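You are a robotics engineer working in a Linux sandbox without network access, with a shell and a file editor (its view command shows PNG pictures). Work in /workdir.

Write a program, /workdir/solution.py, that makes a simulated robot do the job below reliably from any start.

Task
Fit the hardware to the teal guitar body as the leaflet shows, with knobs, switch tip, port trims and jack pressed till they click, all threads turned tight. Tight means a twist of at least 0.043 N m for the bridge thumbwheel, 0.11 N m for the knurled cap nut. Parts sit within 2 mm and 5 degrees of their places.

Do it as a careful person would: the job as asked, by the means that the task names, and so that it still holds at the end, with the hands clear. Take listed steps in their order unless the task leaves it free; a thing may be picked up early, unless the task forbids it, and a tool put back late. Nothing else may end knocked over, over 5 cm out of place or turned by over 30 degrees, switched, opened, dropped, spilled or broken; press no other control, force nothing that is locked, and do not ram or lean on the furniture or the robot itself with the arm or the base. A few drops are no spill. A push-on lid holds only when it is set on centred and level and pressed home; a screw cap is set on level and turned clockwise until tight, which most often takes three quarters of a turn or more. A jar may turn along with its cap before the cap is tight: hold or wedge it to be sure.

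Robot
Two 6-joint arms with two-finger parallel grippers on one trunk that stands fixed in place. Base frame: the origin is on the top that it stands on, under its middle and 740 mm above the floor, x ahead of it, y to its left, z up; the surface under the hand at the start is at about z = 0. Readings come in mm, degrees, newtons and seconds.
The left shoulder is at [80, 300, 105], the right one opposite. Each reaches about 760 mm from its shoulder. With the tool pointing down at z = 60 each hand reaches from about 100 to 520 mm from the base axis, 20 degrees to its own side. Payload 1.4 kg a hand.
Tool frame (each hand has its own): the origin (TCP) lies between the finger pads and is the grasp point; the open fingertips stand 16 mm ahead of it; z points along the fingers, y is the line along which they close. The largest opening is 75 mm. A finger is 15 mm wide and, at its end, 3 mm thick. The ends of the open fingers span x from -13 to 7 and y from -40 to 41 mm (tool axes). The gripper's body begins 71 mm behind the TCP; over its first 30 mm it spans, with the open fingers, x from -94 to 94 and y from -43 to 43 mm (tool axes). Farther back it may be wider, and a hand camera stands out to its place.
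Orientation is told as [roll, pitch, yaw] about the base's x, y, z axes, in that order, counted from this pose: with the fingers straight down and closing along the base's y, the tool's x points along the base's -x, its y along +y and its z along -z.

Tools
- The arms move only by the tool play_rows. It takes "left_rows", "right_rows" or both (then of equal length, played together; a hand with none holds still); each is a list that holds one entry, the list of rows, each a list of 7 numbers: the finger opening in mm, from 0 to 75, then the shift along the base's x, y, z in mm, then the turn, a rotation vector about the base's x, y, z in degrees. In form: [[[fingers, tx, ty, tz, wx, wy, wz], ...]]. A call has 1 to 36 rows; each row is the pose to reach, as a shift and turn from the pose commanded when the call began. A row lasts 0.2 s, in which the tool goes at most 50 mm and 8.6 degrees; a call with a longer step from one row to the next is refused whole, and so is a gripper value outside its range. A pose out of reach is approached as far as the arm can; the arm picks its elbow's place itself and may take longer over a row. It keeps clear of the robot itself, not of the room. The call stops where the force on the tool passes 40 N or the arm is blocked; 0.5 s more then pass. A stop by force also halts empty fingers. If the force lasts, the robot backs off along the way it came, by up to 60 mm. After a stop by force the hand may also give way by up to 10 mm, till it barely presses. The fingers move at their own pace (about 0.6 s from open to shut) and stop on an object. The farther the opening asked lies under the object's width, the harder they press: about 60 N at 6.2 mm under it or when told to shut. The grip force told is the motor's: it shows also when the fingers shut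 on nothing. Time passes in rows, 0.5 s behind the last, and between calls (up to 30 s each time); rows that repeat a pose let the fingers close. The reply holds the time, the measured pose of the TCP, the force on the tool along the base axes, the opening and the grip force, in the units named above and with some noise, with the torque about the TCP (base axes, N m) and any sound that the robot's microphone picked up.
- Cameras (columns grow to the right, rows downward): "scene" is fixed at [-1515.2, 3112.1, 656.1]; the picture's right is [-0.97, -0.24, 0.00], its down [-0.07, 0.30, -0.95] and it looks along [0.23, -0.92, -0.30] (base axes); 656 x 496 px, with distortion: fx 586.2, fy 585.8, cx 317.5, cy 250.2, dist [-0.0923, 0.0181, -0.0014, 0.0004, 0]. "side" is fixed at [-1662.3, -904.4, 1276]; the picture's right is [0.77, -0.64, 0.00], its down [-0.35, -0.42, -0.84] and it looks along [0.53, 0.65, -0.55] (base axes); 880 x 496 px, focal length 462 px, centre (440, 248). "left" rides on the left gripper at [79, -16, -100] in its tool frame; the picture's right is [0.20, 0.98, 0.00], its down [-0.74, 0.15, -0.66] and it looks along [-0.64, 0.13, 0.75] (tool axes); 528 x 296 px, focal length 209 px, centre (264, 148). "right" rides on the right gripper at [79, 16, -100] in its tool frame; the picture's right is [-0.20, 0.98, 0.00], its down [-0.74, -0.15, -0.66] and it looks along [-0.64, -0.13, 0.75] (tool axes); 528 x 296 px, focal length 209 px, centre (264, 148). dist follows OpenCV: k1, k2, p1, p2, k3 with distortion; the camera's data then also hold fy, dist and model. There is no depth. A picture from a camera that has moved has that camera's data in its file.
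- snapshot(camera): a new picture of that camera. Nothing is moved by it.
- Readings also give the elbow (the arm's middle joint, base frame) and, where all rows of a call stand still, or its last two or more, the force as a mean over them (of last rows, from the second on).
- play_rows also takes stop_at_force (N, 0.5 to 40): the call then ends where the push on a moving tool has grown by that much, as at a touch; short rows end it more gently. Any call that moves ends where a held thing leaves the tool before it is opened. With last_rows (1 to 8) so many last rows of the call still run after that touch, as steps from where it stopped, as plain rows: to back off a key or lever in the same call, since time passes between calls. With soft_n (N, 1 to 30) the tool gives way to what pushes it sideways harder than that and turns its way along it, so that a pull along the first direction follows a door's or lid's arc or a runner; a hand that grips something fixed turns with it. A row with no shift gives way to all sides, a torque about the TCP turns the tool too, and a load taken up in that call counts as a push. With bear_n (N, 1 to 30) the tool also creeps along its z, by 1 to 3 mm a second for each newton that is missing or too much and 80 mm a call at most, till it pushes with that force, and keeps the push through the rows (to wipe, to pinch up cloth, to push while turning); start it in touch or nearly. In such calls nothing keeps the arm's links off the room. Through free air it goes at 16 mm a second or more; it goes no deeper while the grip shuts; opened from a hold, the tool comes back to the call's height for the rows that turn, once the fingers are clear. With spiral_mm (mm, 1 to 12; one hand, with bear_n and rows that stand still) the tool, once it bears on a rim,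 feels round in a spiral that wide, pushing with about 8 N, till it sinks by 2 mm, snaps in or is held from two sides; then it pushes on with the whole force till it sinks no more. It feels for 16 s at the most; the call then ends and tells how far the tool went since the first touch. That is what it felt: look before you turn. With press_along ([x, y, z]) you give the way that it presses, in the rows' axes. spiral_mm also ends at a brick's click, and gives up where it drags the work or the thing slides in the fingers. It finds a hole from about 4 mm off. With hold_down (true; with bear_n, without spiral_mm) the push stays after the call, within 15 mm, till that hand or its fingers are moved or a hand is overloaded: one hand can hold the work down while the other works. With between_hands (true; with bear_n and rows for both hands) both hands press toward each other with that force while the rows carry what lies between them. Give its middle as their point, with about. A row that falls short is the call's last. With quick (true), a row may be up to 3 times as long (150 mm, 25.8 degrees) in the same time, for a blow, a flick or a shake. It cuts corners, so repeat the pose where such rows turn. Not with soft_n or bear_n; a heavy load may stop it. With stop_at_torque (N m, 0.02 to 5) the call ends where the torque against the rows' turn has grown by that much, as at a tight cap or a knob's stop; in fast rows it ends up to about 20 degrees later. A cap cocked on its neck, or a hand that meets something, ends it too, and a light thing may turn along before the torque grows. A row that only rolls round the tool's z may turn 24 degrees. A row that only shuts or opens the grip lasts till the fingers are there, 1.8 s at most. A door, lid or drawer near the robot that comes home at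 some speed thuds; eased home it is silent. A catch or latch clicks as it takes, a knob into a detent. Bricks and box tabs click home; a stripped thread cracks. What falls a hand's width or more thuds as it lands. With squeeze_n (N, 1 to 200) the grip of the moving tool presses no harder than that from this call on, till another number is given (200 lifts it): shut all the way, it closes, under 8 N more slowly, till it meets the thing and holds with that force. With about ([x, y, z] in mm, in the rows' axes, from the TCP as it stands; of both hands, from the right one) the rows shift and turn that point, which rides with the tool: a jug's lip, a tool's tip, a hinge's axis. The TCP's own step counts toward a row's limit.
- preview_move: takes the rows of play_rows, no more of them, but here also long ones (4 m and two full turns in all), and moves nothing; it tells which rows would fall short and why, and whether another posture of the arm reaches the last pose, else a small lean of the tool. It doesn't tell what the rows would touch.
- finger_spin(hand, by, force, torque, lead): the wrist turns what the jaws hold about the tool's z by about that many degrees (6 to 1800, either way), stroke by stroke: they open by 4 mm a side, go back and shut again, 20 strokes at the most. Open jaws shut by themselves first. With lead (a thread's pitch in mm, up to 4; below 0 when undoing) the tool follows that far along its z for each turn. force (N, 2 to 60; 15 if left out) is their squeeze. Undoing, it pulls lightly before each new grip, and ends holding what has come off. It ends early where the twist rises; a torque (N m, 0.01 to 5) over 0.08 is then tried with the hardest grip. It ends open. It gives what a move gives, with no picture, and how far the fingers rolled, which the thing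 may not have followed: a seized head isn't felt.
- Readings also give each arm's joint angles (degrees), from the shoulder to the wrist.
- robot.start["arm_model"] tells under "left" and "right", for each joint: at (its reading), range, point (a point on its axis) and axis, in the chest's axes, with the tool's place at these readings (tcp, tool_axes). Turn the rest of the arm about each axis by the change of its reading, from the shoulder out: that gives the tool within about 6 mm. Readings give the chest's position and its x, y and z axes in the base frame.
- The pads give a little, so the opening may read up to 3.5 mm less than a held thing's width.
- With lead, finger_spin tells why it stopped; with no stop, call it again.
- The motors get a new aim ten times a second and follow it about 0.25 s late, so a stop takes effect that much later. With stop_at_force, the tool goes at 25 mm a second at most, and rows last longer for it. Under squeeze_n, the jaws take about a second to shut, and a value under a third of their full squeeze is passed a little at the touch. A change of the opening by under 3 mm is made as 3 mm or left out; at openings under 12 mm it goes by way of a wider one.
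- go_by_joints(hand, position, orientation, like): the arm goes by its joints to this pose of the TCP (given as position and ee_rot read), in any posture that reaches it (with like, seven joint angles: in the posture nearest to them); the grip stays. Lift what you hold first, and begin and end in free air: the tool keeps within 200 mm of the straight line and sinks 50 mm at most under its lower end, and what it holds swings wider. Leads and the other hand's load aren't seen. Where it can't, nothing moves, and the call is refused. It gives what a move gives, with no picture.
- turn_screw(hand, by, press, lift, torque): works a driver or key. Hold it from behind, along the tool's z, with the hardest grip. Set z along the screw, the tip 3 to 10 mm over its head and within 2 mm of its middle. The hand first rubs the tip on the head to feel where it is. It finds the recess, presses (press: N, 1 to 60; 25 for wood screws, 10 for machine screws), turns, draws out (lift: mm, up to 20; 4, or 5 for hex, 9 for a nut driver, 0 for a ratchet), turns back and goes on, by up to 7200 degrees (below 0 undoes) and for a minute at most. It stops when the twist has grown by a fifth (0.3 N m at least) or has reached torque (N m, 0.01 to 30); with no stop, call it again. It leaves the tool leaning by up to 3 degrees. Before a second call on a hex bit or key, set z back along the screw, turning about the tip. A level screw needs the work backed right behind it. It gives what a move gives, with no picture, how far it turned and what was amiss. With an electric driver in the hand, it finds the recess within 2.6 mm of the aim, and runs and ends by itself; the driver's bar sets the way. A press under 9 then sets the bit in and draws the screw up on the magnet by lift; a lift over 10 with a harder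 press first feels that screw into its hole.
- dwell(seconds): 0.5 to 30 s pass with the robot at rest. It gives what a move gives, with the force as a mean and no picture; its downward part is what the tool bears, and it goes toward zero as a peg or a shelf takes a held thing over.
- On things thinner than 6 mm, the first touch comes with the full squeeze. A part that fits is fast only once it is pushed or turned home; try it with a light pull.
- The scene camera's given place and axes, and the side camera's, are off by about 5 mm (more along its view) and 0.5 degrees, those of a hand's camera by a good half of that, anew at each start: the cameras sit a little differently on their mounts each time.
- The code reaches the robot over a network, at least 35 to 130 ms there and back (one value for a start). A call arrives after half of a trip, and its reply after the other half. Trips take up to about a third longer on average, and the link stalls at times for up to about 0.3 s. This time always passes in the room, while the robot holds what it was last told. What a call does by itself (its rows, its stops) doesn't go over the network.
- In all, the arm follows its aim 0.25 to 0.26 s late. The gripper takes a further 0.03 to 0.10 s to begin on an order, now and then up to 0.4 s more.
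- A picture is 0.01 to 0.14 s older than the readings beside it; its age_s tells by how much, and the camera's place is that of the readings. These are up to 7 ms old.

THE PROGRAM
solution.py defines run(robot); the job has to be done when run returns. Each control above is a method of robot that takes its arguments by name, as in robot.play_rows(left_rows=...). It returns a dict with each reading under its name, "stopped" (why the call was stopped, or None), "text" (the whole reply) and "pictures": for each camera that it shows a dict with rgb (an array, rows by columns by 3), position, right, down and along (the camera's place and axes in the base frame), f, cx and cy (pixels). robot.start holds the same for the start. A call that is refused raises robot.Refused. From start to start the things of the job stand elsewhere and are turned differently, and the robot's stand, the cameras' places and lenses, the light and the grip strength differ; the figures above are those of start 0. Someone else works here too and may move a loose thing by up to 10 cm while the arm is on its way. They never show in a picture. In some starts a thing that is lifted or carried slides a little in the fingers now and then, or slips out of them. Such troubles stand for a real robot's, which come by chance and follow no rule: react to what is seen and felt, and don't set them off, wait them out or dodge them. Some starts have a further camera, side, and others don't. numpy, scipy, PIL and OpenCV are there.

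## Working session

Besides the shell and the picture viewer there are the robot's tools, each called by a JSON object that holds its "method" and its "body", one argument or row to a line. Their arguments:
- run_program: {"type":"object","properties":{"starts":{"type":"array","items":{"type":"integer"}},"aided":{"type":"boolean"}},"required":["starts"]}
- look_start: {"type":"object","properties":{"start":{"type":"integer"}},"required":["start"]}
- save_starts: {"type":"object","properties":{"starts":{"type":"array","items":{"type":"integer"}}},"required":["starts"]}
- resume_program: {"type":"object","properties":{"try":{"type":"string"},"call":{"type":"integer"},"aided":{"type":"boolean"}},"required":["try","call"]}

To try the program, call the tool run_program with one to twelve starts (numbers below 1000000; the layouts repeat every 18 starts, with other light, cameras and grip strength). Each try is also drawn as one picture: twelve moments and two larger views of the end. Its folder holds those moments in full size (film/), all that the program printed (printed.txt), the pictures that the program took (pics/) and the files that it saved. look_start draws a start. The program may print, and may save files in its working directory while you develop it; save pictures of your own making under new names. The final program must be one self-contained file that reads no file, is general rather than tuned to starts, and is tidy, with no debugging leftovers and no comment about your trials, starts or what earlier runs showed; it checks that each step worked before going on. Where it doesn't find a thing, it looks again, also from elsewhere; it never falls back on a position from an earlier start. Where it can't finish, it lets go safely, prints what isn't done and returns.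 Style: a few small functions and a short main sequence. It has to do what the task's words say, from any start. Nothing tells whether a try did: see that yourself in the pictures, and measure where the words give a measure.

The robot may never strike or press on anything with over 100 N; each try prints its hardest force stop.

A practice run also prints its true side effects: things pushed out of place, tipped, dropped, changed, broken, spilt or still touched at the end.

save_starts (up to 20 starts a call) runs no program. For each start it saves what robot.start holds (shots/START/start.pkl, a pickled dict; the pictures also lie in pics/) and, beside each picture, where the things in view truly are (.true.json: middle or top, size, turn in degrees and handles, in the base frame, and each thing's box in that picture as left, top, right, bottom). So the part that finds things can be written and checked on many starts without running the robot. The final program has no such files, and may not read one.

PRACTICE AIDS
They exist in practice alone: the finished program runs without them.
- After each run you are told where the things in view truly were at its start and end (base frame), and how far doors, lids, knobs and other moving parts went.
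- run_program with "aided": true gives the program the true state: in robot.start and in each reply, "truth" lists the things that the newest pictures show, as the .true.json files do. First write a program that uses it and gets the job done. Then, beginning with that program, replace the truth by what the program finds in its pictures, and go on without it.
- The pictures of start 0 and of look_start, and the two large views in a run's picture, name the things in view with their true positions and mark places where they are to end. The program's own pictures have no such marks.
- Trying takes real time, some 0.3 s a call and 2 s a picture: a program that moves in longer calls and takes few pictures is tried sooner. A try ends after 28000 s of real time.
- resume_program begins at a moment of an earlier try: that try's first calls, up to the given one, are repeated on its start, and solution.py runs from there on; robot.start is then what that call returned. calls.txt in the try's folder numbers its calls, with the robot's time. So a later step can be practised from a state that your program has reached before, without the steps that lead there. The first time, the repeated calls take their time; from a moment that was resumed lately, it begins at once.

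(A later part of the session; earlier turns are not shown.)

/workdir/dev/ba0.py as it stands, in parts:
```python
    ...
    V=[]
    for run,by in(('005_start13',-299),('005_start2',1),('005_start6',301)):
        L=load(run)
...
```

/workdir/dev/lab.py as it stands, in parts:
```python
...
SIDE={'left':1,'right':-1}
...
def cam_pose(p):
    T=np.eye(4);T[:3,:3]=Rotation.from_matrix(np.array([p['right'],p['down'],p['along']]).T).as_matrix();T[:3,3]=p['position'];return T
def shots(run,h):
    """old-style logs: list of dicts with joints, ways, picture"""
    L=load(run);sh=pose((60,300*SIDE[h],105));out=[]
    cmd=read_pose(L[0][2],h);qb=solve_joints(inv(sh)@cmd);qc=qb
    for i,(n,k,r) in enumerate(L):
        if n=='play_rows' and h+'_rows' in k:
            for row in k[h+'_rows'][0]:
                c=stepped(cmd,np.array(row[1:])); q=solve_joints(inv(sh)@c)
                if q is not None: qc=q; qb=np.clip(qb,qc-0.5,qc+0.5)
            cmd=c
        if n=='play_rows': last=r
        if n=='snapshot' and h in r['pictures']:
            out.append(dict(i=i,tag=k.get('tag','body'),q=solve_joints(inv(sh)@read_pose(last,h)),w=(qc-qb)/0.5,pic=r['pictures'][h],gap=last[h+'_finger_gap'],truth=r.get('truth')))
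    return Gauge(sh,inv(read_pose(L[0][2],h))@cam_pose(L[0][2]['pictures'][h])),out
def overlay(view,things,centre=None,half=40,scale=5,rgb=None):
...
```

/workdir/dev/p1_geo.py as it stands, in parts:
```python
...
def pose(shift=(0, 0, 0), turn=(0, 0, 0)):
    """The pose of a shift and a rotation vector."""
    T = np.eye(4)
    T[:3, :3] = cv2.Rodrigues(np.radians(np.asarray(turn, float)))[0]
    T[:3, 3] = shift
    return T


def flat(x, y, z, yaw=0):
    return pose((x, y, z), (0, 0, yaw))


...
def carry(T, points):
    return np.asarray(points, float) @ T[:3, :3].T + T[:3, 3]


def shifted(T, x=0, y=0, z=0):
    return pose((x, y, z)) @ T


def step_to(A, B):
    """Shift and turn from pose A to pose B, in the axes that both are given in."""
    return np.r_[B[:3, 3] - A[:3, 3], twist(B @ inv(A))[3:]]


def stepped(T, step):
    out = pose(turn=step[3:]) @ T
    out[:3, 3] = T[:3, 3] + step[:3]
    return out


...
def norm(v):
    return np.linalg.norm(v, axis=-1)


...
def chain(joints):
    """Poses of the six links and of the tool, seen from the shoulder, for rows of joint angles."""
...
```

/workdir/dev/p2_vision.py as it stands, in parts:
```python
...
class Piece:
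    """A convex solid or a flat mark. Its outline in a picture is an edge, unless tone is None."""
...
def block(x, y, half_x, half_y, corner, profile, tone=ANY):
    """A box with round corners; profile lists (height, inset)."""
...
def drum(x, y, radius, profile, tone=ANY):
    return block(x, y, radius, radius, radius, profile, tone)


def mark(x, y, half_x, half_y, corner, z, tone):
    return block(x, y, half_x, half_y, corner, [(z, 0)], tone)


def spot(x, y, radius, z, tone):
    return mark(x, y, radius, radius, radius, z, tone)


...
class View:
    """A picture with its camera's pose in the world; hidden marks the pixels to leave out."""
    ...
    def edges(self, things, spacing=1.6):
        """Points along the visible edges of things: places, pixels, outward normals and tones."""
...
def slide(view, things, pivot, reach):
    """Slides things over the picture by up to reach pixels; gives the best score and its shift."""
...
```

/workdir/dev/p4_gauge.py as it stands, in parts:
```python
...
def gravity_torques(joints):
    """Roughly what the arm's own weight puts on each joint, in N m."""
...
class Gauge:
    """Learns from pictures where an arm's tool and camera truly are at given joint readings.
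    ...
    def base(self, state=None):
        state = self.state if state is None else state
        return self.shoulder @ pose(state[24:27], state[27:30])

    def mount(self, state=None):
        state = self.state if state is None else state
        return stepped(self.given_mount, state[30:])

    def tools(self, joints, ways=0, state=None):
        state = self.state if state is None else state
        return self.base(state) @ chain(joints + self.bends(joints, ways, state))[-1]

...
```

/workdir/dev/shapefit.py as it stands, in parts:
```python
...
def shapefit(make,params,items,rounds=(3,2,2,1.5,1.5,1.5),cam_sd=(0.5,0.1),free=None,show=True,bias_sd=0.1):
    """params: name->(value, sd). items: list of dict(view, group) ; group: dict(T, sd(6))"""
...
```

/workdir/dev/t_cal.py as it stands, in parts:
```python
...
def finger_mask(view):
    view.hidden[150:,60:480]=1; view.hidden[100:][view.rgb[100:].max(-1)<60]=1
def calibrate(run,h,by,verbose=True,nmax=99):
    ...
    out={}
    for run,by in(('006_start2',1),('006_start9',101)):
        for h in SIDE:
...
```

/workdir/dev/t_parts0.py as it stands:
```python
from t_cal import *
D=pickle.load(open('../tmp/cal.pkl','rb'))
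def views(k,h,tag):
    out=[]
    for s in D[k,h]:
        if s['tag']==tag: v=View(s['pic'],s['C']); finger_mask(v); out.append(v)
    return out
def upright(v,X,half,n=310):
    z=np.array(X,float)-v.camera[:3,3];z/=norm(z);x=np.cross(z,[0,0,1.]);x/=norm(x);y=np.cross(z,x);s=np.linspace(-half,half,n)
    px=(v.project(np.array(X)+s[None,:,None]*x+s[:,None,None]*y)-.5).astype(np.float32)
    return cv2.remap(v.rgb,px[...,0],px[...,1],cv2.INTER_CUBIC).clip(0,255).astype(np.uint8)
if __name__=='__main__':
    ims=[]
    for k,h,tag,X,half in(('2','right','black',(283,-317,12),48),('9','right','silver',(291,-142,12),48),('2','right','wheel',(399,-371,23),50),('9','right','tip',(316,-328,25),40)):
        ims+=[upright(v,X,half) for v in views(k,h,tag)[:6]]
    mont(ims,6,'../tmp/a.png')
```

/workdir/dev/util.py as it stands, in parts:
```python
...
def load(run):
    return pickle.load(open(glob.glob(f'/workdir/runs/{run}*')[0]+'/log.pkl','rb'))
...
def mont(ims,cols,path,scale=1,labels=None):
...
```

View /workdir/tmp/a.png

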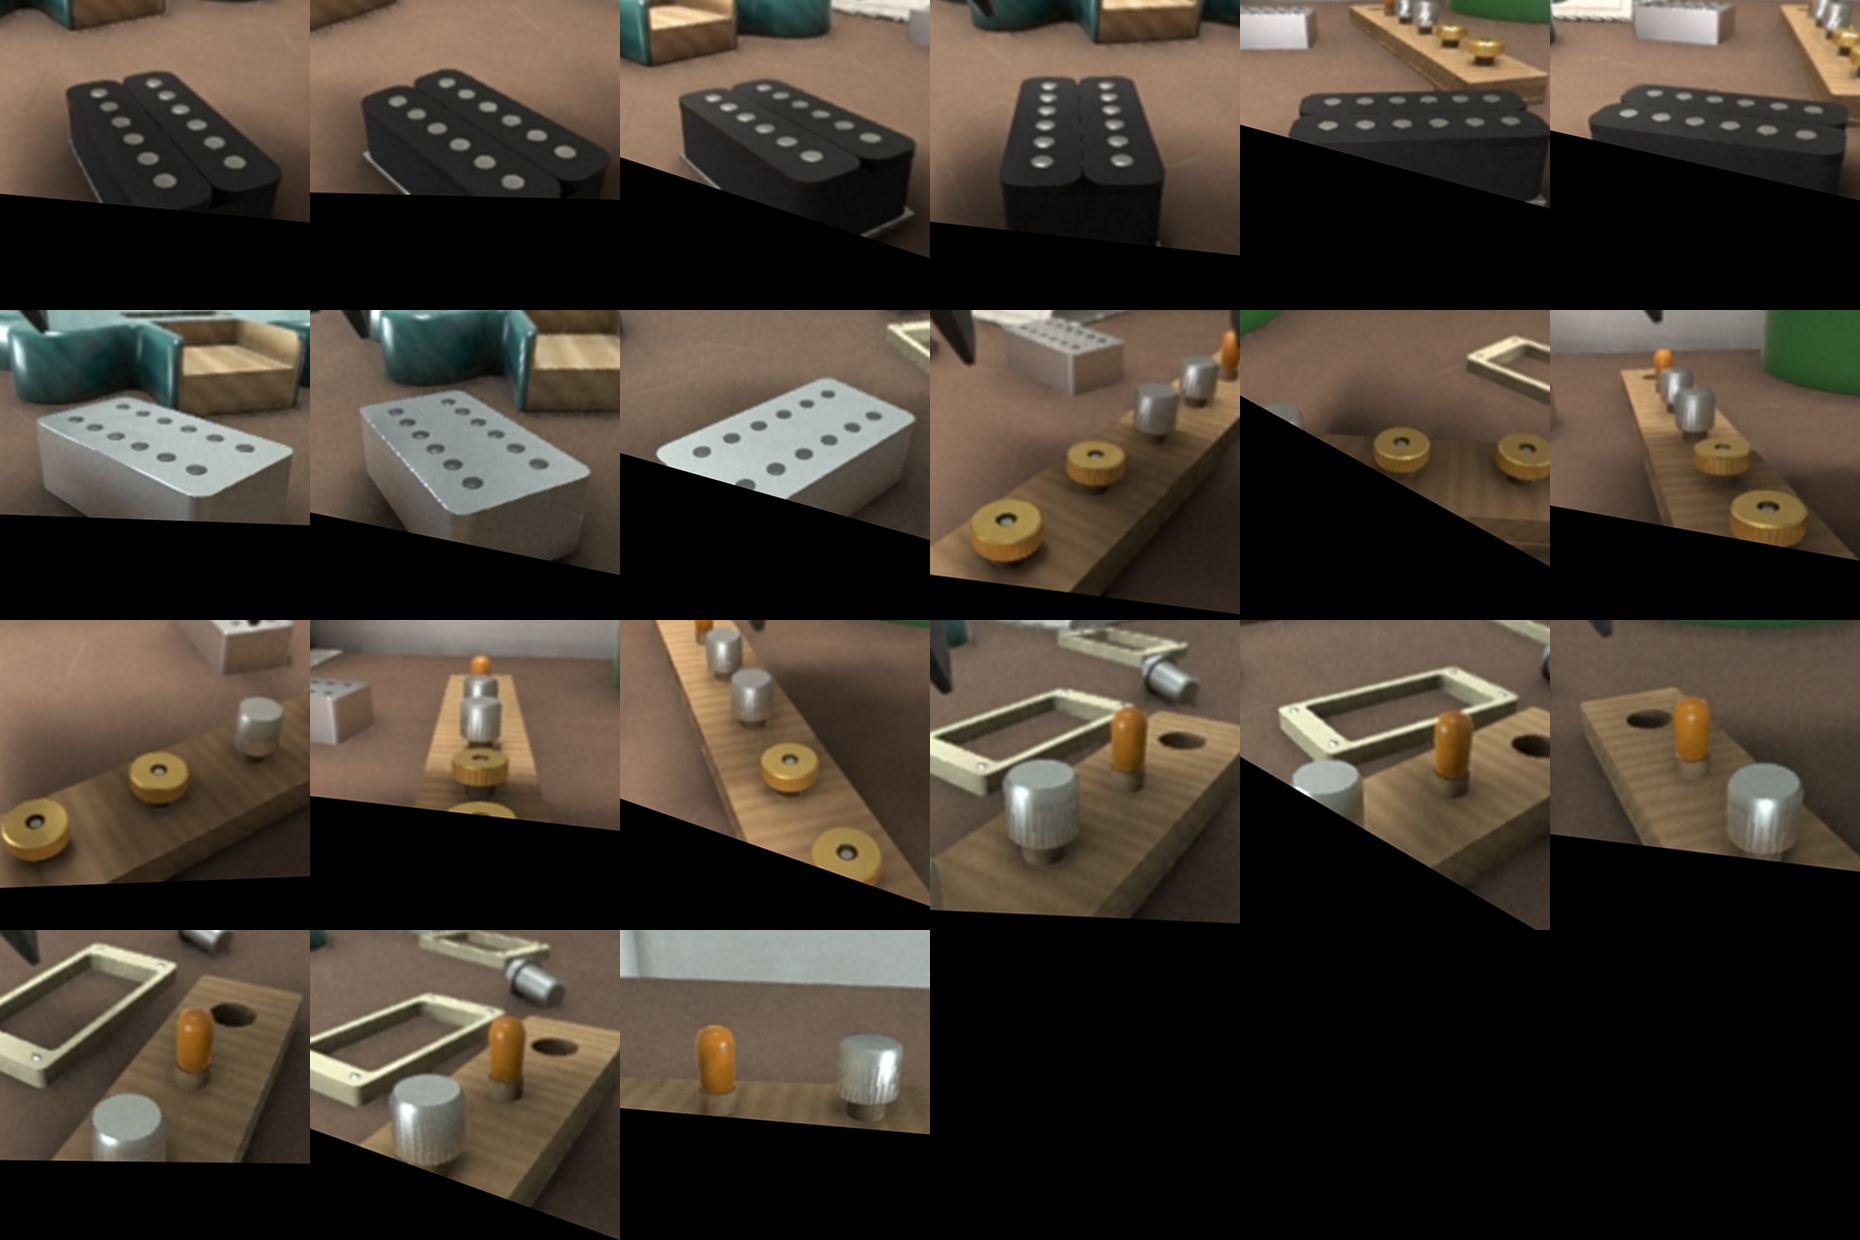

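```bash
cd /workdir/dev && cat > t_parts1.py <<'E'
from t_parts0 import *
from shapefit import shapefit
def dots(p,tone): return [spot(s*p.dx,(k-2.5)*p.dy,p.dr,p.dz,tone) for s in(1,-1) for k in range(6)]
M={
'black':(lambda p:[block(0,0,p.hx,p.hy,p.r,[(1,0),(p.h,0)],DARK)]+dots(p,LIGHT),dict(hx=(18.8,.5),hy=(35,.5),r=(6,1),h=(22,.5),dx=(9.5,.5),dy=(10,.5),dr=(2.5,.5),dz=(22.3,.5)),[('2','right','black',flat(283,-317,0,170))]),
'silver':(lambda p:[block(0,0,p.hx,p.hy,p.r,[(0,0),(p.h,0)],COOL),mark(0,0,p.hx-p.e,p.hy-p.e,p.r,p.h,LIGHT)]+dots(p,DARK),dict(hx=(19,.5),hy=(35,.5),r=(5,.4),h=(22,.5),e=(.3,.3),dx=(9.5,.5),dy=(10,.5),dr=(2.5,.5),dz=(22.3,.5)),[('9','right','silver',flat(291,-142,0,-152))]),
'ring':(lambda p:[block(0,0,p.hx,p.hy,p.r,[(0,0),(p.h,0)],LIGHT),mark(0,0,p.ix,p.iy,p.ir,p.h,DARK),mark(0,0,p.hx,p.hy,p.r,p.h,LIGHT)],dict(hx=(23,.3),hy=(45.5,.3),r=(3,.3),h=(7.5,.7),ix=(19.6,1),iy=(35.6,1),ir=(2,.5)),[('2','right','ring',flat(330,-474,0,-129)),('9','right','ring',flat(366,-254,0,-89))]),
'knob':(lambda p:[drum(0,0,p.r,[(0,0),(p.h-2.5,p.e),(p.h,p.c)],DARK)],dict(r=(9.5,.3),h=(18,.3),e=(0,.5),c=(1.5,1)),[('2','left','knob',flat(387,498,0))]),
'large':(lambda p:[drum(0,0,p.r,[(p.f,0),(p.f+1.5,0),(p.h,p.c)],GOLD),drum(0,0,p.pr,[(0,p.pc),(1.5,0),(p.f,0)],GOLD),spot(0,0,p.ir,p.iz,DARK)],dict(r=(19.5,.3),f=(12,1),h=(15,.3),c=(1.5,1),pr=(16,1),pc=(1,1),ir=(13,1),iz=(15,1)),[('2','left','large',flat(432,438,0))]),
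'wheel':(lambda p:[drum(0,0,p.r,[(0,0),(p.h,0)],GOLD),spot(0,0,p.ir,p.h,DARK),spot(0,0,p.r-p.e,p.h,ANY)],dict(r=(9,.3),h=(6,.3),ir=(2.7,.5),e=(.3,.3)),[('2','right','wheel',flat(359,-374,20)),('2','right','wheel',flat(399,-371,20))]),
'nut':(lambda p:[drum(0,0,p.r,[(0,0),(p.h-2.5,0),(p.h,p.c)],COOL),spot(0,0,p.r-p.c,p.h,ANY)],dict(r=(8,.3),h=(14,.3),c=(1.3,1)),[('9','right','tip',flat(296.5,-330,20)),('2','right','wheel',flat(439,-368,20))]),
'tip':(lambda p:[drum(0,0,p.r,[(0,p.a),(10,0),(13.5,p.b),(p.h-1,p.c),(p.h,3.5)],GOLD)],dict(r=(5,.3),h=(17,.3),a=(.5,.5),b=(.3,.5),c=(2,1)),[('9','right','tip',flat(336,-325,20))]),
}
def run(name,M=M,views=views,nv=3,sd=(3,3,3,1,1,3)):
    make,P,occ=M[name]; S=make(type('P',(),{k:v[0] for k,v in P.items()})); items=[];gs=[];size=max(norm(s.points[:,:2]).max() for s in S);top=max(s.points[:,2].max() for s in S)
    for k,h,tag,T in occ:
        vs=views(k,h,tag); sh=[]
        for v in vs:
            sc,d=slide(v,[(S,T)],carry(T,(0,0,top/2)),8); sh.append(d)
        g=dict(T=shifted(T,*np.median(sh,0)),sd=sd,truth=T); gs.append(g); items+=[dict(view=v,group=g) for v in vs]
    print(name,end=': '); r,S=shapefit(make,P,items,(4,3,2,2,1.5,1.5,1.5),cam_sd=(.4,.1))
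    print('   off truth',*[step_to(g['truth'],g['T']) for g in gs])
    items.sort(key=lambda it:-len(it['view'].edges([(S,it['group']['T'])])[0]))
    return [cv2.resize(overlay(it['view'],[(S,it['group']['T'])],carry(it['group']['T'],(0,0,top/2)),size*1.1+6,5),(300,300)) for it in items[:nv]]
if __name__=='__main__':
    ims=[]
    for name in sys.argv[1:] or M: ims+=run(name)
    mont(ims,6,'../tmp/a.png')
E
python t_parts1.py
```

```text
black: hx=19.92 hy=36.69 r=5.62(±0.2) h=21.96 dx=10.10 dy=10.66 dr=2.62 dz=22.45 bias 0.25
 support/mad per piece: 0:0.67/0.18 1:0.51/0.34 2:0.79/0.13 3:0.79/0.14 4:0.78/0.14 5:0.77/0.19 6:0.77/0.17 7:0.40/0.93 8:0.74/0.16 9:0.73/0.15 10:0.73/0.15 11:0.73/0.13 12:0.72/0.15
   off truth [ 3.85  0.5   0.9   0.18 -0.03  0.55]
silver: hx=20.40 hy=37.05 r=4.63 h=21.93(±0.2) e=-0.04 dx=10.05 dy=10.65 dr=2.50 dz=22.23(±0.2) bias 0.32
 support/mad per piece: 0:0.57/0.15 1:0.93/0.09 2:0.98/0.09 3:0.99/0.10 4:0.99/0.11 5:0.99/0.13 6:1.00/0.12 7:1.00/0.17 8:0.75/0.17 9:0.99/0.12 10:0.98/0.10 11:1.00/0.12 12:1.00/0.10 13:1.00/0.13
   off truth [-1.15  1.71 -0.79 -0.04 -0.16  0.21]
ring: hx=23.24 hy=46.13(±0.2) r=3.26(±0.2) h=8.04 ix=19.68 iy=35.67(±0.2) ir=2.73(±0.3) bias 0.07
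 support/mad per piece: 0:0.83/0.08 1:0.81/0.17 2:0.85/0.07
   off truth [ 0.24 -3.43  1.77  0.25 -0.44  0.08] [-3.21 -4.81  1.42 -0.01 -0.07  0.18]
knob: r=9.26 h=16.62 e=0.05 c=1.18 bias -0.06
 support/mad per piece: 0:0.93/0.20
   off truth [-1.76 -5.85  1.64  0.05  0.7  -0.21]
large: r=19.69 f=12.36 h=15.68 c=0.96(±0.2) pr=16.41 pc=1.92 ir=13.85 iz=15.56 bias 0.07
 support/mad per piece: 0:0.21/0.40 1:0.52/0.17 2:0.88/0.10
   off truth [-1.53 -5.9   0.85  0.02  0.15 -1.05]
wheel: r=9.00 h=7.20 ir=2.67 e=0.06 bias 0.04
 support/mad per piece: 0:0.21/0.75 1:0.65/0.40 2:0.66/0.28
   off truth [-0.44 -3.3  -0.62  0.56 -1.08  0.5 ] [-0.16 -4.    0.03  0.34  0.13  0.57]
nut: r=8.05 h=13.72 c=1.00 bias -0.00
 support/mad per piece: 0:0.62/0.19 1:0.75/0.12
   off truth [-2.27 -5.03  1.62 -0.07 -0.31 -0.12] [-0.95 -4.51  3.44  0.26 -0.43  0.62]
tip: r=4.88 h=16.90 a=0.54 b=-0.01 c=1.88 bias 0.00
 support/mad per piece: 0:0.68/0.26
   off truth [-0.88 -3.8   0.97 -0.23 -0.37  0.97]
```

View /workdir/tmp/a.png

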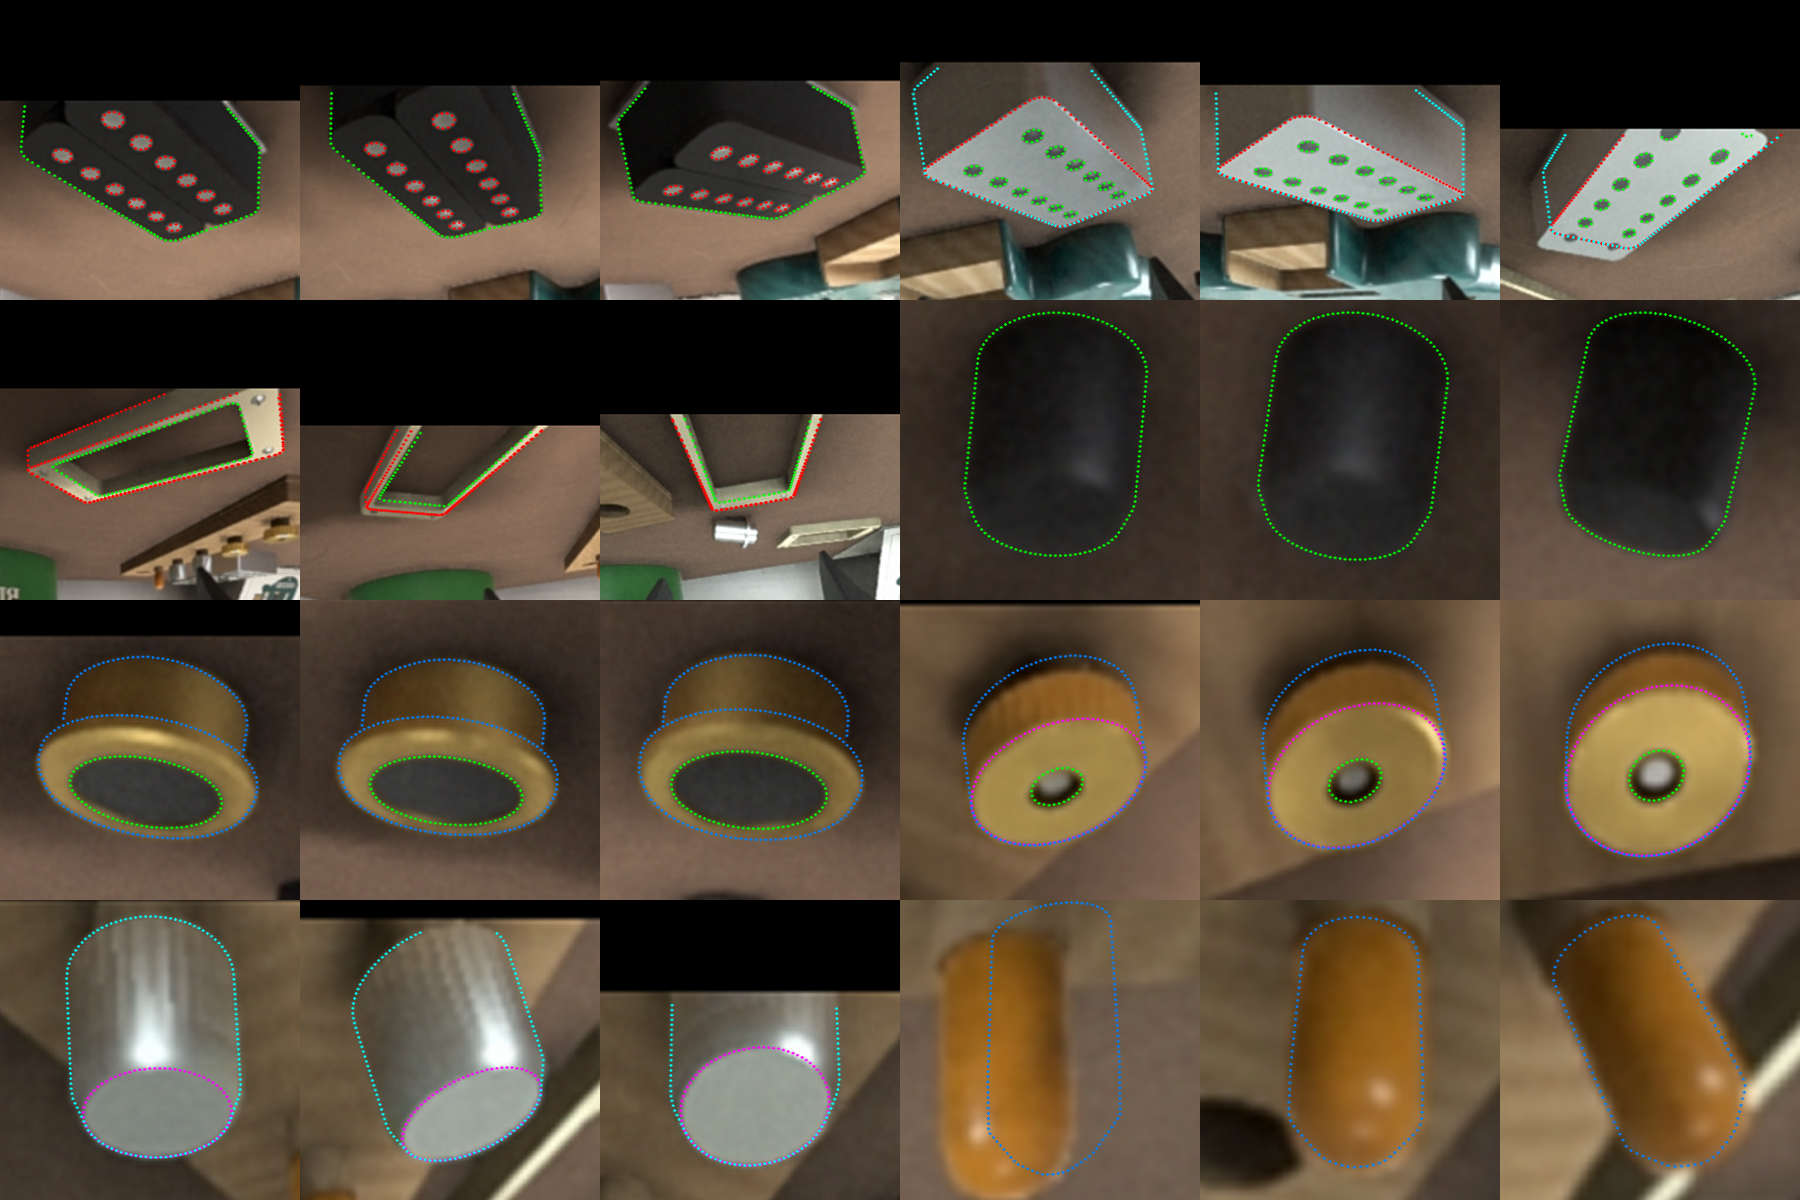

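```bash
cd /workdir/dev && cat > t_parts2.py <<'E'
from t_parts1 import *
for name,fix in(('black',dict(hx=18.8,hy=34.8,dx=9.55,dy=10.1)),('silver',dict(hx=19,hy=35,dx=9.5,dy=10.1)),('ring',dict(h=8)),('tip',{}),('large',dict(ir=13.7,iz=15.2))):
    make,P,occ=M[name]; S=make(type('P',(),{k:fix.get(k,v[0]) for k,v in P.items()}))
    for k,h,tag,T in occ:
        T=shifted(T,-1,-4,1)
        for s in D[k,h]:
            if s['tag']!=tag: continue
            v=View(s['pic'],s['C']); finger_mask(v); best=None
            for dz in(-6,0,6):
                T0=shifted(T,z=dz); sc,d=slide(v,[(S,T0)],carry(T0,(0,0,10)),20); T1=shifted(T0,*d)
                m=fit(v,[(S,T1)],T1,(5,5,5,.3,.3,1),(4,3,2,2,1.5,1.5))
                if best is None or m.support>best[0].support: best=m,m.move@T1
            m,T1=best
            print(name,s['i'],'%.2f'%m.support,m.count,step_to(T,T1),s['q'].round(),s['pic']['age_s'],(cam_pose(s['pic'])[:3,3]-s['C'][:3,3]).round())
E
python t_parts2.py
```

```text
black 137 0.97 311 [-0.98 -0.97  2.98 -0.01 -0.03  0.42] [-19. -17. 136.  46.  40.  70.] 0.047 [-1. 16. -3.]
black 140 0.91 313 [-1.14 -1.4   3.1  -0.01  0.16  0.51] [-14. -27. 143.  35.  29.  50.] 0.035 [ 1. 16. -4.]
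black 142 0.88 308 [-0.66 -1.29  3.58  0.06 -0.05  0.63] [-29. -15. 138.  40.  47.  55.] 0.024 [ 2. 20.  1.]
black 144 0.99 286 [-1.63 -1.34  4.1  -0.1   0.11  0.54] [-23.  -1. 124.  69.  44. 106.] 0.024 [-4. 15. -1.]
black 150 0.96 301 [-0.94 -2.05  3.46  0.08  0.16  0.57] [ -3. -45. 158.  17. -11. -13.] 0.025 [11. 13. -4.]
black 152 0.96 289 [-0.84 -1.15  3.97  0.2   0.05  0.66] [-16. -45. 158.  17.  15.   9.] 0.027 [ 9. 17. -4.]
black 154 0.90 304 [-1.01 -1.75  3.67  0.03  0.1   0.77] [  9. -43. 157.  24. -34. -36.] 0.027 [14.  8. -6.]
silver 137 0.89 511 [-1.51 -3.51  2.36 -0.15 -0.64 -0.3 ] [ 17. -21. 144.  20.  42.  51.] 0.042 [-5. -1. -0.]
silver 144 0.89 522 [-0.96 -3.34  2.44 -0.06 -0.52 -0.22] [ 17.  -3. 127.  41.  45.  66.] 0.034 [-4. -2.  1.]
silver 149 0.91 505 [-3.38 -0.25  2.7   0.4   0.    0.68] [ 43. -15. 135.  35. -34. -56.] 0.032 [-4. 12.  4.]
ring 183 0.97 448 [-1.14 -1.34  3.15  0.08 -0.26  0.27] [-41.  -8. 135.  14.  21.  21.] 0.039 [14. 23. -2.]
ring 187 0.96 615 [ 0.55 -1.26  2.22  0.29 -0.37  0.08] [-48.   3. 122.  37.  45.  66.] 0.049 [ 7. 26. -2.]
ring 159 0.96 424 [-3.4  -0.93  1.11 -0.01 -0.14  0.17] [  5. -18. 146.   3.   1.  -2.] 0.049 [-6.  8.  2.]
tip 190 0.84 44 [ 5.22  4.44 -2.27 -0.   -0.   -0.01] [-21. -18. 139.  35.  37.  60.] 0.032 [-6.  1.  0.]
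tip 192 0.71 52 [-2.94 -1.97  1.32 -0.    0.   -0.  ] [-27.   8. 114.  61.  49.  68.] 0.034 [-6.  1.  1.]
tip 194 0.87 50 [ 0.14 -0.74  0.33  0.01  0.   -0.02] [ -3. -28. 145.  20. -10.  -8.] 0.05 [-2. 10.  1.]
tip 196 0.89 50 [ 2.27  1.15 -2.03  0.    0.01 -0.  ] [-10. -16. 135.  32.  22.  44.] 0.056 [-5.  3.  1.]
tip 198 0.82 49 [-1.93 -0.42  0.99  0.   -0.    0.01] [-28. -11. 133.  38.  45.  49.] 0.048 [-6.  2.  2.]
tip 200 0.85 68 [-3.86  2.35  1.98  0.01 -0.01 -0.03] [ 17.  -0. 125.  64. -55. -95.] 0.045 [ 5. 12. -1.]
tip 202 0.71 47 [-0.3  -0.37 -0.4  -0.01  0.   -0.01] [  5. -27. 143.  25.  -2.  33.] 0.033 [-6.  5. -0.]
large 68 0.50 234 [-2.12  0.05  1.36 -0.06  0.1  -0.  ] [ 32.  23.  95.  55. -46. -88.] 0.026 [ 4.  9. -2.]
large 73 0.40 229 [-2.   -2.58  1.37  0.02 -0.01 -0.01] [ 17.   2. 128.   1.  11.   4.] 0.035 [ 2. 11. -1.]
large 76 0.44 235 [-1.96 -2.49  1.07  0.02 -0.03  0.04] [ 21.   3. 128.  -0.  -3.  -7.] 0.048 [ 3. 11. -1.]
large 78 0.42 246 [-0.78 -3.13  0.65  0.07  0.04  0.  ] [ 16.   4. 127.   2.  22.  17.] 0.032 [ 2. 10. -1.]
large 84 0.50 229 [-2.05 -1.76  0.71 -0.02 -0.07  0.01] [ 32.  14. 111.  27. -41. -52.] 0.048 [ 4. 11. -1.]
```

```bash
cd /workdir/dev && cat > t_ba.py <<'E'
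from t_parts1 import *
import t_cal
FIX={'black':dict(hx=18.8,hy=34.8,dx=9.55,dy=10.1),'silver':dict(hx=19,hy=35,dx=9.5,dy=10.1),'ring':dict(h=8),'large':dict(ir=13.7,iz=15.2),'knob':{},'nut':{},'wheel':{},'tip':{}}
SH={n:M[n][0](type('P',(),{k:FIX[n].get(k,v[0]) for k,v in M[n][1].items()})) for n in FIX}
lay=pickle.load(open('../tmp/layouts.pkl','rb'))
data={}
for run,k,by in(('006_start2','2',1),('006_start9','9',101),('005_start2','2',1),('005_start6','6',301),('005_start13','13',-299)):
  for h in SIDE:
    if not any(n=='snapshot' and h in r['pictures'] for n,kk,r in load(run)): continue
    G,S,B=calibrate(run,h,by,False); obs=[]
    things=[('body',BODY,B)]+[(t['k'],SH[t['k']],flat(t['centre'][0]-1,t['centre'][1]-4,t['foot_top_z'][0]+1.5,t['yaw'])) for t in lay[int(k)] if t['k'] in ('black','silver','ring','knob','large')]
    for s in S:
        if s['tag'] in('finger','other'): continue
        C=G.tools(s['q'],s['w'])[0]@G.mount(); v=View(s['pic'],C); finger_mask(v)
        for j,(n,shape,T) in enumerate(things):
            d=norm(T[:3,3]-C[:3,3])
            if d>(450 if n=='body' else 260) or len(v.edges([(shape,T)])[0])<(200 if n=='body' else 40): continue
            T1=T
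            if n!='body': sc,sh=slide(v,[(shape,T)],carry(T,(0,0,10)),10); T1=shifted(T,*sh)
            m=fit(v,[(shape,T1)],pose(C[:3,3]),(4,4,4,.5,.5,.5),(4,3,2,2,1.5,1.5))
            if m.support>(0.45 if n=='large' else 0.7): obs.append(dict(i=s['i'],j=j,q=s['q'],w=s['w'],C=T@inv(m.move@T1)@C,cert=m.certainty))
    data[run,h]=(G.shoulder,G.given_mount,G.state,obs,[(n,T) for n,_,T in things]); print(run,h,len(obs),sum(o['j']>0 for o in obs))
pickle.dump(data,open('../tmp/ba.pkl','wb'))
E
time python t_ba.py
cat > t_ba2.py <<'E'
from lab import *
from scipy.optimize import least_squares
data=pickle.load(open('../tmp/ba.pkl','rb'))
def poses(X):
    T=np.tile(np.eye(4),(len(X),1,1));T[:,:3,:3]=Rotation.from_rotvec(X[:,3:],degrees=True).as_matrix();T[:,:3,3]=X[:,:3];return T
def solve(key,on,show=False):
    sh,mt,x0,obs,things=data[key]; G=Gauge(sh,mt); q=np.array([o['q'] for o in obs]);w=np.array([o['w'] for o in obs]);J=np.array([o['j'] for o in obs]);Cs=np.array([o['C'] for o in obs]);tau=gravity_torques(q)
    roots=[]
    for o in obs:
        W=o['cert']@np.linalg.inv(np.eye(6)+G.NOISE*0.25@o['cert']);a,b=np.linalg.eigh((W+W.T)/2);roots.append((b*np.sqrt(a.clip(0))).T)
    roots=np.array(roots);n=len(things);TT=np.array([T for _,T in things]);TI=np.linalg.inv(TT); qm=np.array([0,20,90,50,0,0])
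    sd=np.r_[G.SPREAD,[1.5]*24,[2]*15,3,1.5,[6,6,.15,3]*n]; sd[27:29]=1
    def res(x,raw=False):
        s=x[:36];e=x[36:60].reshape(4,6);dl=x[60:75].reshape(5,3)*('l' in on);lm=x[77:].reshape(n,4)
        r=np.radians(q-qm);dq=s[:6]+s[6:12]*tau+s[12:18]*np.tanh(tau/0.2)+s[18:24]*w+e[0]*np.sin(r)*('s' in on)+e[1]*(np.cos(r)-1)*('c' in on)+(e[2]*np.sin(2*r)+e[3]*np.cos(2*r))*.3*('2' in on)
        F=chain(q+dq);T=F[-1].copy()
        for k in range(5): T[:,:3,3]+=F[k][:,:3,:3]@dl[k]
        C=G.base(s)@T@G.mount(s)
        L=TT@poses(np.c_[lm[:,:3],np.zeros((n,2)),lm[:,3]]); L[1:,2,3]+=x[75]; L[0]=TT[0]@pose(turn=(0,x[76]*('t' in on),0))
        S=(L@TI)[J]@Cs; d=np.c_[C[:,:3,3]-S[:,:3,3],Rotation.from_matrix(C[:,:3,:3]@S[:,:3,:3].transpose(0,2,1)).as_rotvec(degrees=True)]
        e=np.einsum('nij,nj->ni',roots,d)
        if raw: return e,d
        return np.r_[(e/np.sqrt(1+(e**2).sum(1,keepdims=True)/60)**.7).ravel(),(x-np.r_[G.USUAL,np.zeros(len(x)-36)])/sd]
    r=least_squares(res,np.r_[x0,np.zeros(41+4*n)],max_nfev=12);x=r.x
    if show: print('   off',x[:6],'comp',x[6:12],'sign',x[12:18],'\n   dir',x[18:24],'base',x[24:30],'mount',x[30:36],'\n   sin',x[36:42],'cos',x[42:48],'table z %.2f bodytilt %.2f'%(x[75],x[76]),x[60:75] if 'l' in on else '')
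    return r.cost
if __name__=='__main__':
  for key in data:
    print(key,len(data[key][3]),{on:round(solve(key,on)) for on in('','t','s','sc','sc2','l','scl')}); solve(key,sys.argv[1],True)
E
time python t_ba2.py sct
```

```text
006_start2 left 39 27
006_start2 right 44 32
006_start9 left 26 12
006_start9 right 34 23
005_start2 left 34 1
005_start2 right 34 0
005_start6 left 36 0
005_start13 right 36 0
('006_start2', 'left') 39 {'': 167, 't': 166, 's': 160, 'sc': 148, 'sc2': 139, 'l': 164, 'scl': 142}
   off [ 0.06 -0.33  0.12  0.85  0.99  1.03] comp [ 0.    0.03  0.09  0.04 -0.64  0.03] sign [-0.    0.1   0.    0.03  0.24  0.07] 
   dir [-0.09 -0.04 -0.01  0.01  0.   -0.04] base [ 4.51 -6.01  0.93  0.1  -0.42  0.01] mount [-0.51  0.71 -2.47  0.23  0.14 -0.02] 
   sin [ 0.84  0.01 -0.14  0.12 -0.19 -0.01] cos [-0.79  0.27 -0.58 -0.33 -0.12  0.04] table z 0.54 bodytilt 0.16 
('006_start2', 'right') 44 {'': 343, 't': 343, 's': 334, 'sc': 328, 'sc2': 320, 'l': 325, 'scl': 309}
   off [-0.35 -0.54 -1.18 -3.86 -0.01  3.3 ] comp [-0.    0.04  0.07 -0.   -0.18 -0.05] sign [ 0.    0.09 -0.    0.12  0.28 -0.13] 
   dir [-0.11 -0.01  0.    0.01 -0.08 -0.01] base [-21.9   -2.43   1.57   0.29   0.2   -0.03] mount [ 3.27 -2.19  1.73  0.05  0.13  0.04] 
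   sin [ 0.27  0.11  0.04 -0.07 -0.02  0.04] cos [-0.08  0.48 -0.38  0.26  0.15 -0.01] table z 1.01 bodytilt 0.02 
('006_start9', 'left') 26 {'': 93, 't': 91, 's': 90, 'sc': 72, 'sc2': 69, 'l': 89, 'scl': 70}
   off [ 0.45  0.4   0.16  0.81 -1.81 -0.64] comp [-0.    0.03  0.05  0.06  0.12  0.11] sign [-0.    0.1   0.    0.24  0.02  0.31] 
   dir [-0.04 -0.02  0.    0.02 -0.05 -0.02] base [ 4.18 -2.47  2.03  0.15 -0.83  0.04] mount [-0.33  1.66 -1.88  0.19  0.15 -0.03] 
   sin [ 0.46  0.01 -0.02 -0.04 -0.24  0.03] cos [-0.39  0.68 -0.45 -0.48  1.39 -0.12] table z -2.12 bodytilt 0.24 
('006_start9', 'right') 34 {'': 157, 't': 152, 's': 152, 'sc': 150, 'sc2': 142, 'l': 152, 'scl': 141}
   off [ 0.23 -0.22 -0.23  1.63 -0.93  2.39] comp [-0.    0.02 -0.03  0.09  0.16  0.12] sign [-0.    0.1  -0.    0.14  0.15  0.33] 
   dir [-0.11 -0.02 -0.02 -0.02  0.01 -0.01] base [ 1.43 -1.87 -2.38 -0.12 -0.57  0.02] mount [-4.82 -0.31  7.81  0.26 -0.01 -0.02] 
   sin [ 0.03  0.16 -0.07 -0.27 -0.11 -0.01] cos [-0.05 -0.16  0.05  0.17 -0.03  0.05] table z 1.08 bodytilt 0.19 
('005_start2', 'left') 34 {'': 124, 't': 124, 's': 121, 'sc': 120, 'sc2': 119, 'l': 120, 'scl': 115}
   off [-0.32  0.17  0.19  1.05  1.12  1.1 ] comp [-0.   -0.    0.03  0.08  0.07 -0.06] sign [-0.    0.1   0.    0.05  0.14 -0.16] 
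   dir [-0.08 -0.02  0.   -0.01 -0.06 -0.01] base [ 3.74 -5.39 -1.61  0.05 -0.9  -0.03] mount [-0.18  0.83 -1.83  0.3   0.07 -0.02] 
   sin [-0.02  0.27 -0.01 -0.11  0.03 -0.06] cos [ 0.04 -0.03  0.04 -0.1   0.39 -0.01] table z -2.99 bodytilt -0.29 
('005_start2', 'right') 34 {'': 129, 't': 129, 's': 123, 'sc': 115, 'sc2': 113, 'l': 126, 'scl': 112}
   off [-0.18 -0.43 -0.82 -3.95  0.01  3.22] comp [-0.    0.01  0.04  0.08 -0.26 -0.02] sign [-0.    0.1  -0.    0.05  0.06 -0.06] 
   dir [-0.08 -0.02 -0.01 -0.02 -0.04 -0.02] base [-22.11  -2.36   1.31   0.17  -0.08  -0.02] mount [ 3.56 -2.13  2.29  0.12  0.04  0.04] 
   sin [-0.12  0.25 -0.03 -0.18 -0.9  -0.08] cos [-0.32 -0.17  0.06 -0.32 -2.1  -0.06] table z 0.00 bodytilt -0.33 
('005_start6', 'left') 36 {'': 132, 't': 132, 's': 126, 'sc': 116, 'sc2': 114, 'l': 124, 'scl': 112}
   off [ 0.44  0.26 -0.99  2.15 -0.67  4.7 ] comp [ 0.    0.03  0.09  0.04 -0.14 -0.01] sign [ 0.    0.1  -0.    0.19  0.3  -0.02] 
   dir [-0.07 -0.02 -0.01  0.    0.01 -0.01] base [ 5.8  -2.63  0.48  0.14 -0.31  0.04] mount [-2.01 -4.1   1.03 -0.15  0.09  0.07] 
   sin [ 0.18 -0.19 -0.12 -0.05 -0.04  0.01] cos [ 0.7   0.7  -0.29  0.11 -0.51  0.09] table z 0.00 bodytilt 0.27 
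('005_start13', 'right') 36 {'': 120, 't': 120, 's': 112, 'sc': 105, 'sc2': 103, 'l': 118, 'scl': 103}
   off [-0.15 -0.07 -0.75 -0.42  0.93 -0.96] comp [ 0.    0.04  0.1   0.1  -0.34 -0.03] sign [ 0.    0.12 -0.    0.05  0.29 -0.08] 
   dir [-0.08 -0.02  0.   -0.01 -0.07 -0.01] base [-4.36 -7.17  0.98  0.01 -0.44 -0.01] mount [-2.34  0.16  1.27 -0.12  0.04 -0.01] 
   sin [ 0.12 -0.34 -0.11 -0.03  0.28 -0.04] cos [ 0.43  0.52 -0.11  0.37  0.09  0.05] table z 0.00 bodytilt 0.27 
real	0m33.833s
user	0m33.852s
sys	0m0.196s

real	0m31.623s
user	1m2.433s
sys	0m0.111s
```

```bash
cd /workdir/dev && cat > t_fing.py <<'E'
from t_parts0 import *
from shapefit import shapefit
MT={('2','left'):[-0.51,0.71,-2.47,0.23,0.14,-0.02],('2','right'):[3.4,-2.19,2,0.08,0.1,0.04],('9','left'):[-0.33,1.66,-1.88,0.19,0.15,-0.03],('9','right'):[-4.82,-0.31,7.81,0.26,-0.01,-0.02]}
FV=[]
for (k,h),m in MT.items():
    G,S=shots('006_start'+k,h); C=stepped(G.given_mount,np.array(m))
    FV+=[(k,h,s['gap'],View(s['pic'],C),s['tag']) for s in S if s['tag']=='finger' or (s['tag']=='body' and s['i']%8==4)]
def finger(p,s,gap):
    pts=[(p.x0,0,p.z0),(p.x1,0,p.z0),(p.x0,p.t0,p.z0),(p.x1,p.t0,p.z0),(p.x2,0,-25),(p.x3,0,-25),(p.x2,p.t2,-25),(p.x3,p.t3,-25)]
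    return Piece(np.array(pts)*(1,s,1)+(0,s*gap/2,0),DARK)
P=dict(x0=(7,1),x1=(-6,3),z0=(16,1),t0=(3,1),x2=(7,2),x3=(-47,8),t2=(12,4),t3=(12,4))
if __name__=='__main__':
    p=type('P',(),{k:v[0] for k,v in P.items()}); ims=[]
    for k,h,gap,v,tag in FV:
        if tag=='finger' and round(gap/5) in(15,4,0,7) and len([1 for i in ims if i[0]==(k,h,round(gap/5))])==0 and (k,h) in(('2','right'),('9','right'),('2','left')):
            v.rgb=255*(v.rgb/200).clip(0,1)**.6
            ims.append(((k,h,round(gap/5)),overlay(v,[([finger(p,1,gap),finger(p,-1,gap)],np.eye(4))],(0,0,0),55,7.5)[110:]))
    mont([i[1] for i in ims],4,'../tmp/a.png',1,[i[0] for i in ims])
E
python t_fing.py
```

```text
(no output)
```

View /workdir/tmp/a.png

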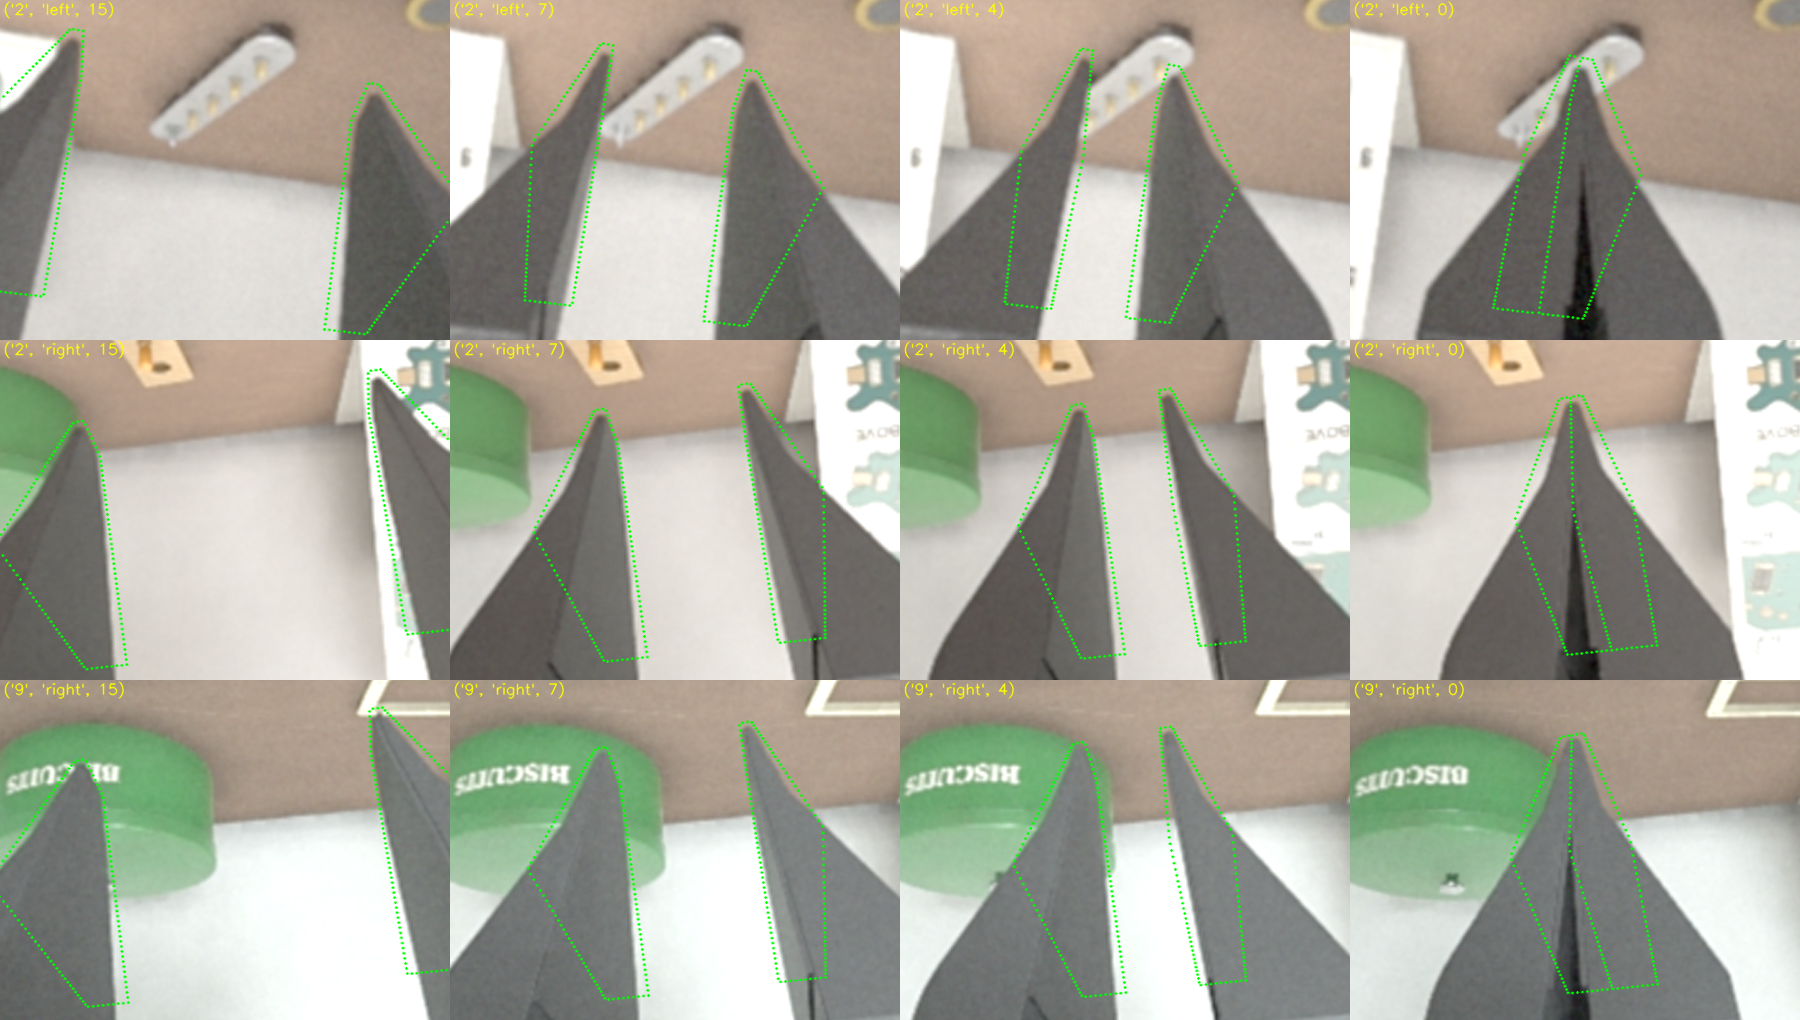

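```bash
cd /workdir/dev && cat > t_fing2.py <<'E'
from t_fing import *
import copy
def fing(p,s):
    mid=[(p.x2,0,p.zm),(p.x3,p.u3,p.zm),(p.x2,p.t2,p.zm),(p.x3,p.t3,p.zm)]
    tip=[(p.x0,0,p.z0),(p.x1,0,p.z0),(p.x0,p.t0,p.z0),(p.x1,p.t0,p.z0)]
    base=[(p.x4,p.u4,-55),(p.x5,p.u5,-55),(p.x4,p.t4,-55),(p.x5,p.t5,-55)]
    return [Piece(np.array(tip+mid)*(1,s,1)+(0,s*p.g,0),DARK),Piece(np.array(mid+base)*(1,s,1)+(0,s*p.g,0),DARK)]
P=dict(g=(0,.01),x0=(5,1),x1=(-5,2),z0=(16,.3),t0=(2,1),zm=(-8,4),x2=(7,1),x3=(-29,4),u3=(1,1),t2=(6,2),t3=(6,2),x4=(7,1),u4=(2,2),t4=(22,3),x5=(-80,8),u5=(3,2),t5=(15,3))
# each finger as own item: shift the camera by the gap, mirror for the other finger
items=[];g=dict(T=np.eye(4),sd=[1e-3]*6);gm=dict(T=np.eye(4),sd=[1e-3]*6)
for k,h,gap,v,tag in FV:
    if gap<15: continue
    for s in(1,-1):
        u=copy.copy(v); u.hidden=v.hidden.copy(); u.hidden[235:]=1; C=shifted(v.camera,y=-s*gap/2)
        if s<0:
            Mi=np.diag([1,-1,1,1.]); C=Mi@C@np.diag([-1,1,1,1.]); u.rgb=np.ascontiguousarray(v.rgb[:,::-1]); u.colour=v.colour[:,::-1]
        u.camera=C; items.append(dict(view=u,group=g,key=(k,h,round(gap),s)))
r,S=shapefit(lambda p:fing(p,1),P,items,(5,4,3,3,2,2,2,1.5,1.5,1.5,1.5),cam_sd=(.3,.02))
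p=type('P',(),r);ims=[]
for k,h,gap,v,tag in FV:
    if tag=='finger' and round(gap/5) in(15,4) and len([1 for i in ims if i[0]==(k,h,round(gap/5))])==0:
        v.rgb=255*(v.rgb/200).clip(0,1)**.6
        ims.append(((k,h,round(gap/5)),overlay(v,[(fing(p,s),pose((0,s*gap/2,0))) for s in(1,-1)],(-5,0,-25),62,7.5)))
mont([i[1] for i in ims],4,'../tmp/a.png',1,[i[0] for i in ims])
E
python t_fing2.py
```

```text
g=0.00 x0=5.90 x1=-6.33 z0=14.30 t0=2.96 zm=-11.15 x2=5.76 x3=-27.36 u3=0.56 t2=7.26 t3=6.00(±2.0) x4=5.82 u4=3.09 t4=25.46 x5=-69.56(±0.4) u5=3.87 t5=15.00(±3.0) bias -0.12
 support/mad per piece: 0:0.90/0.18 1:0.68/0.18
```

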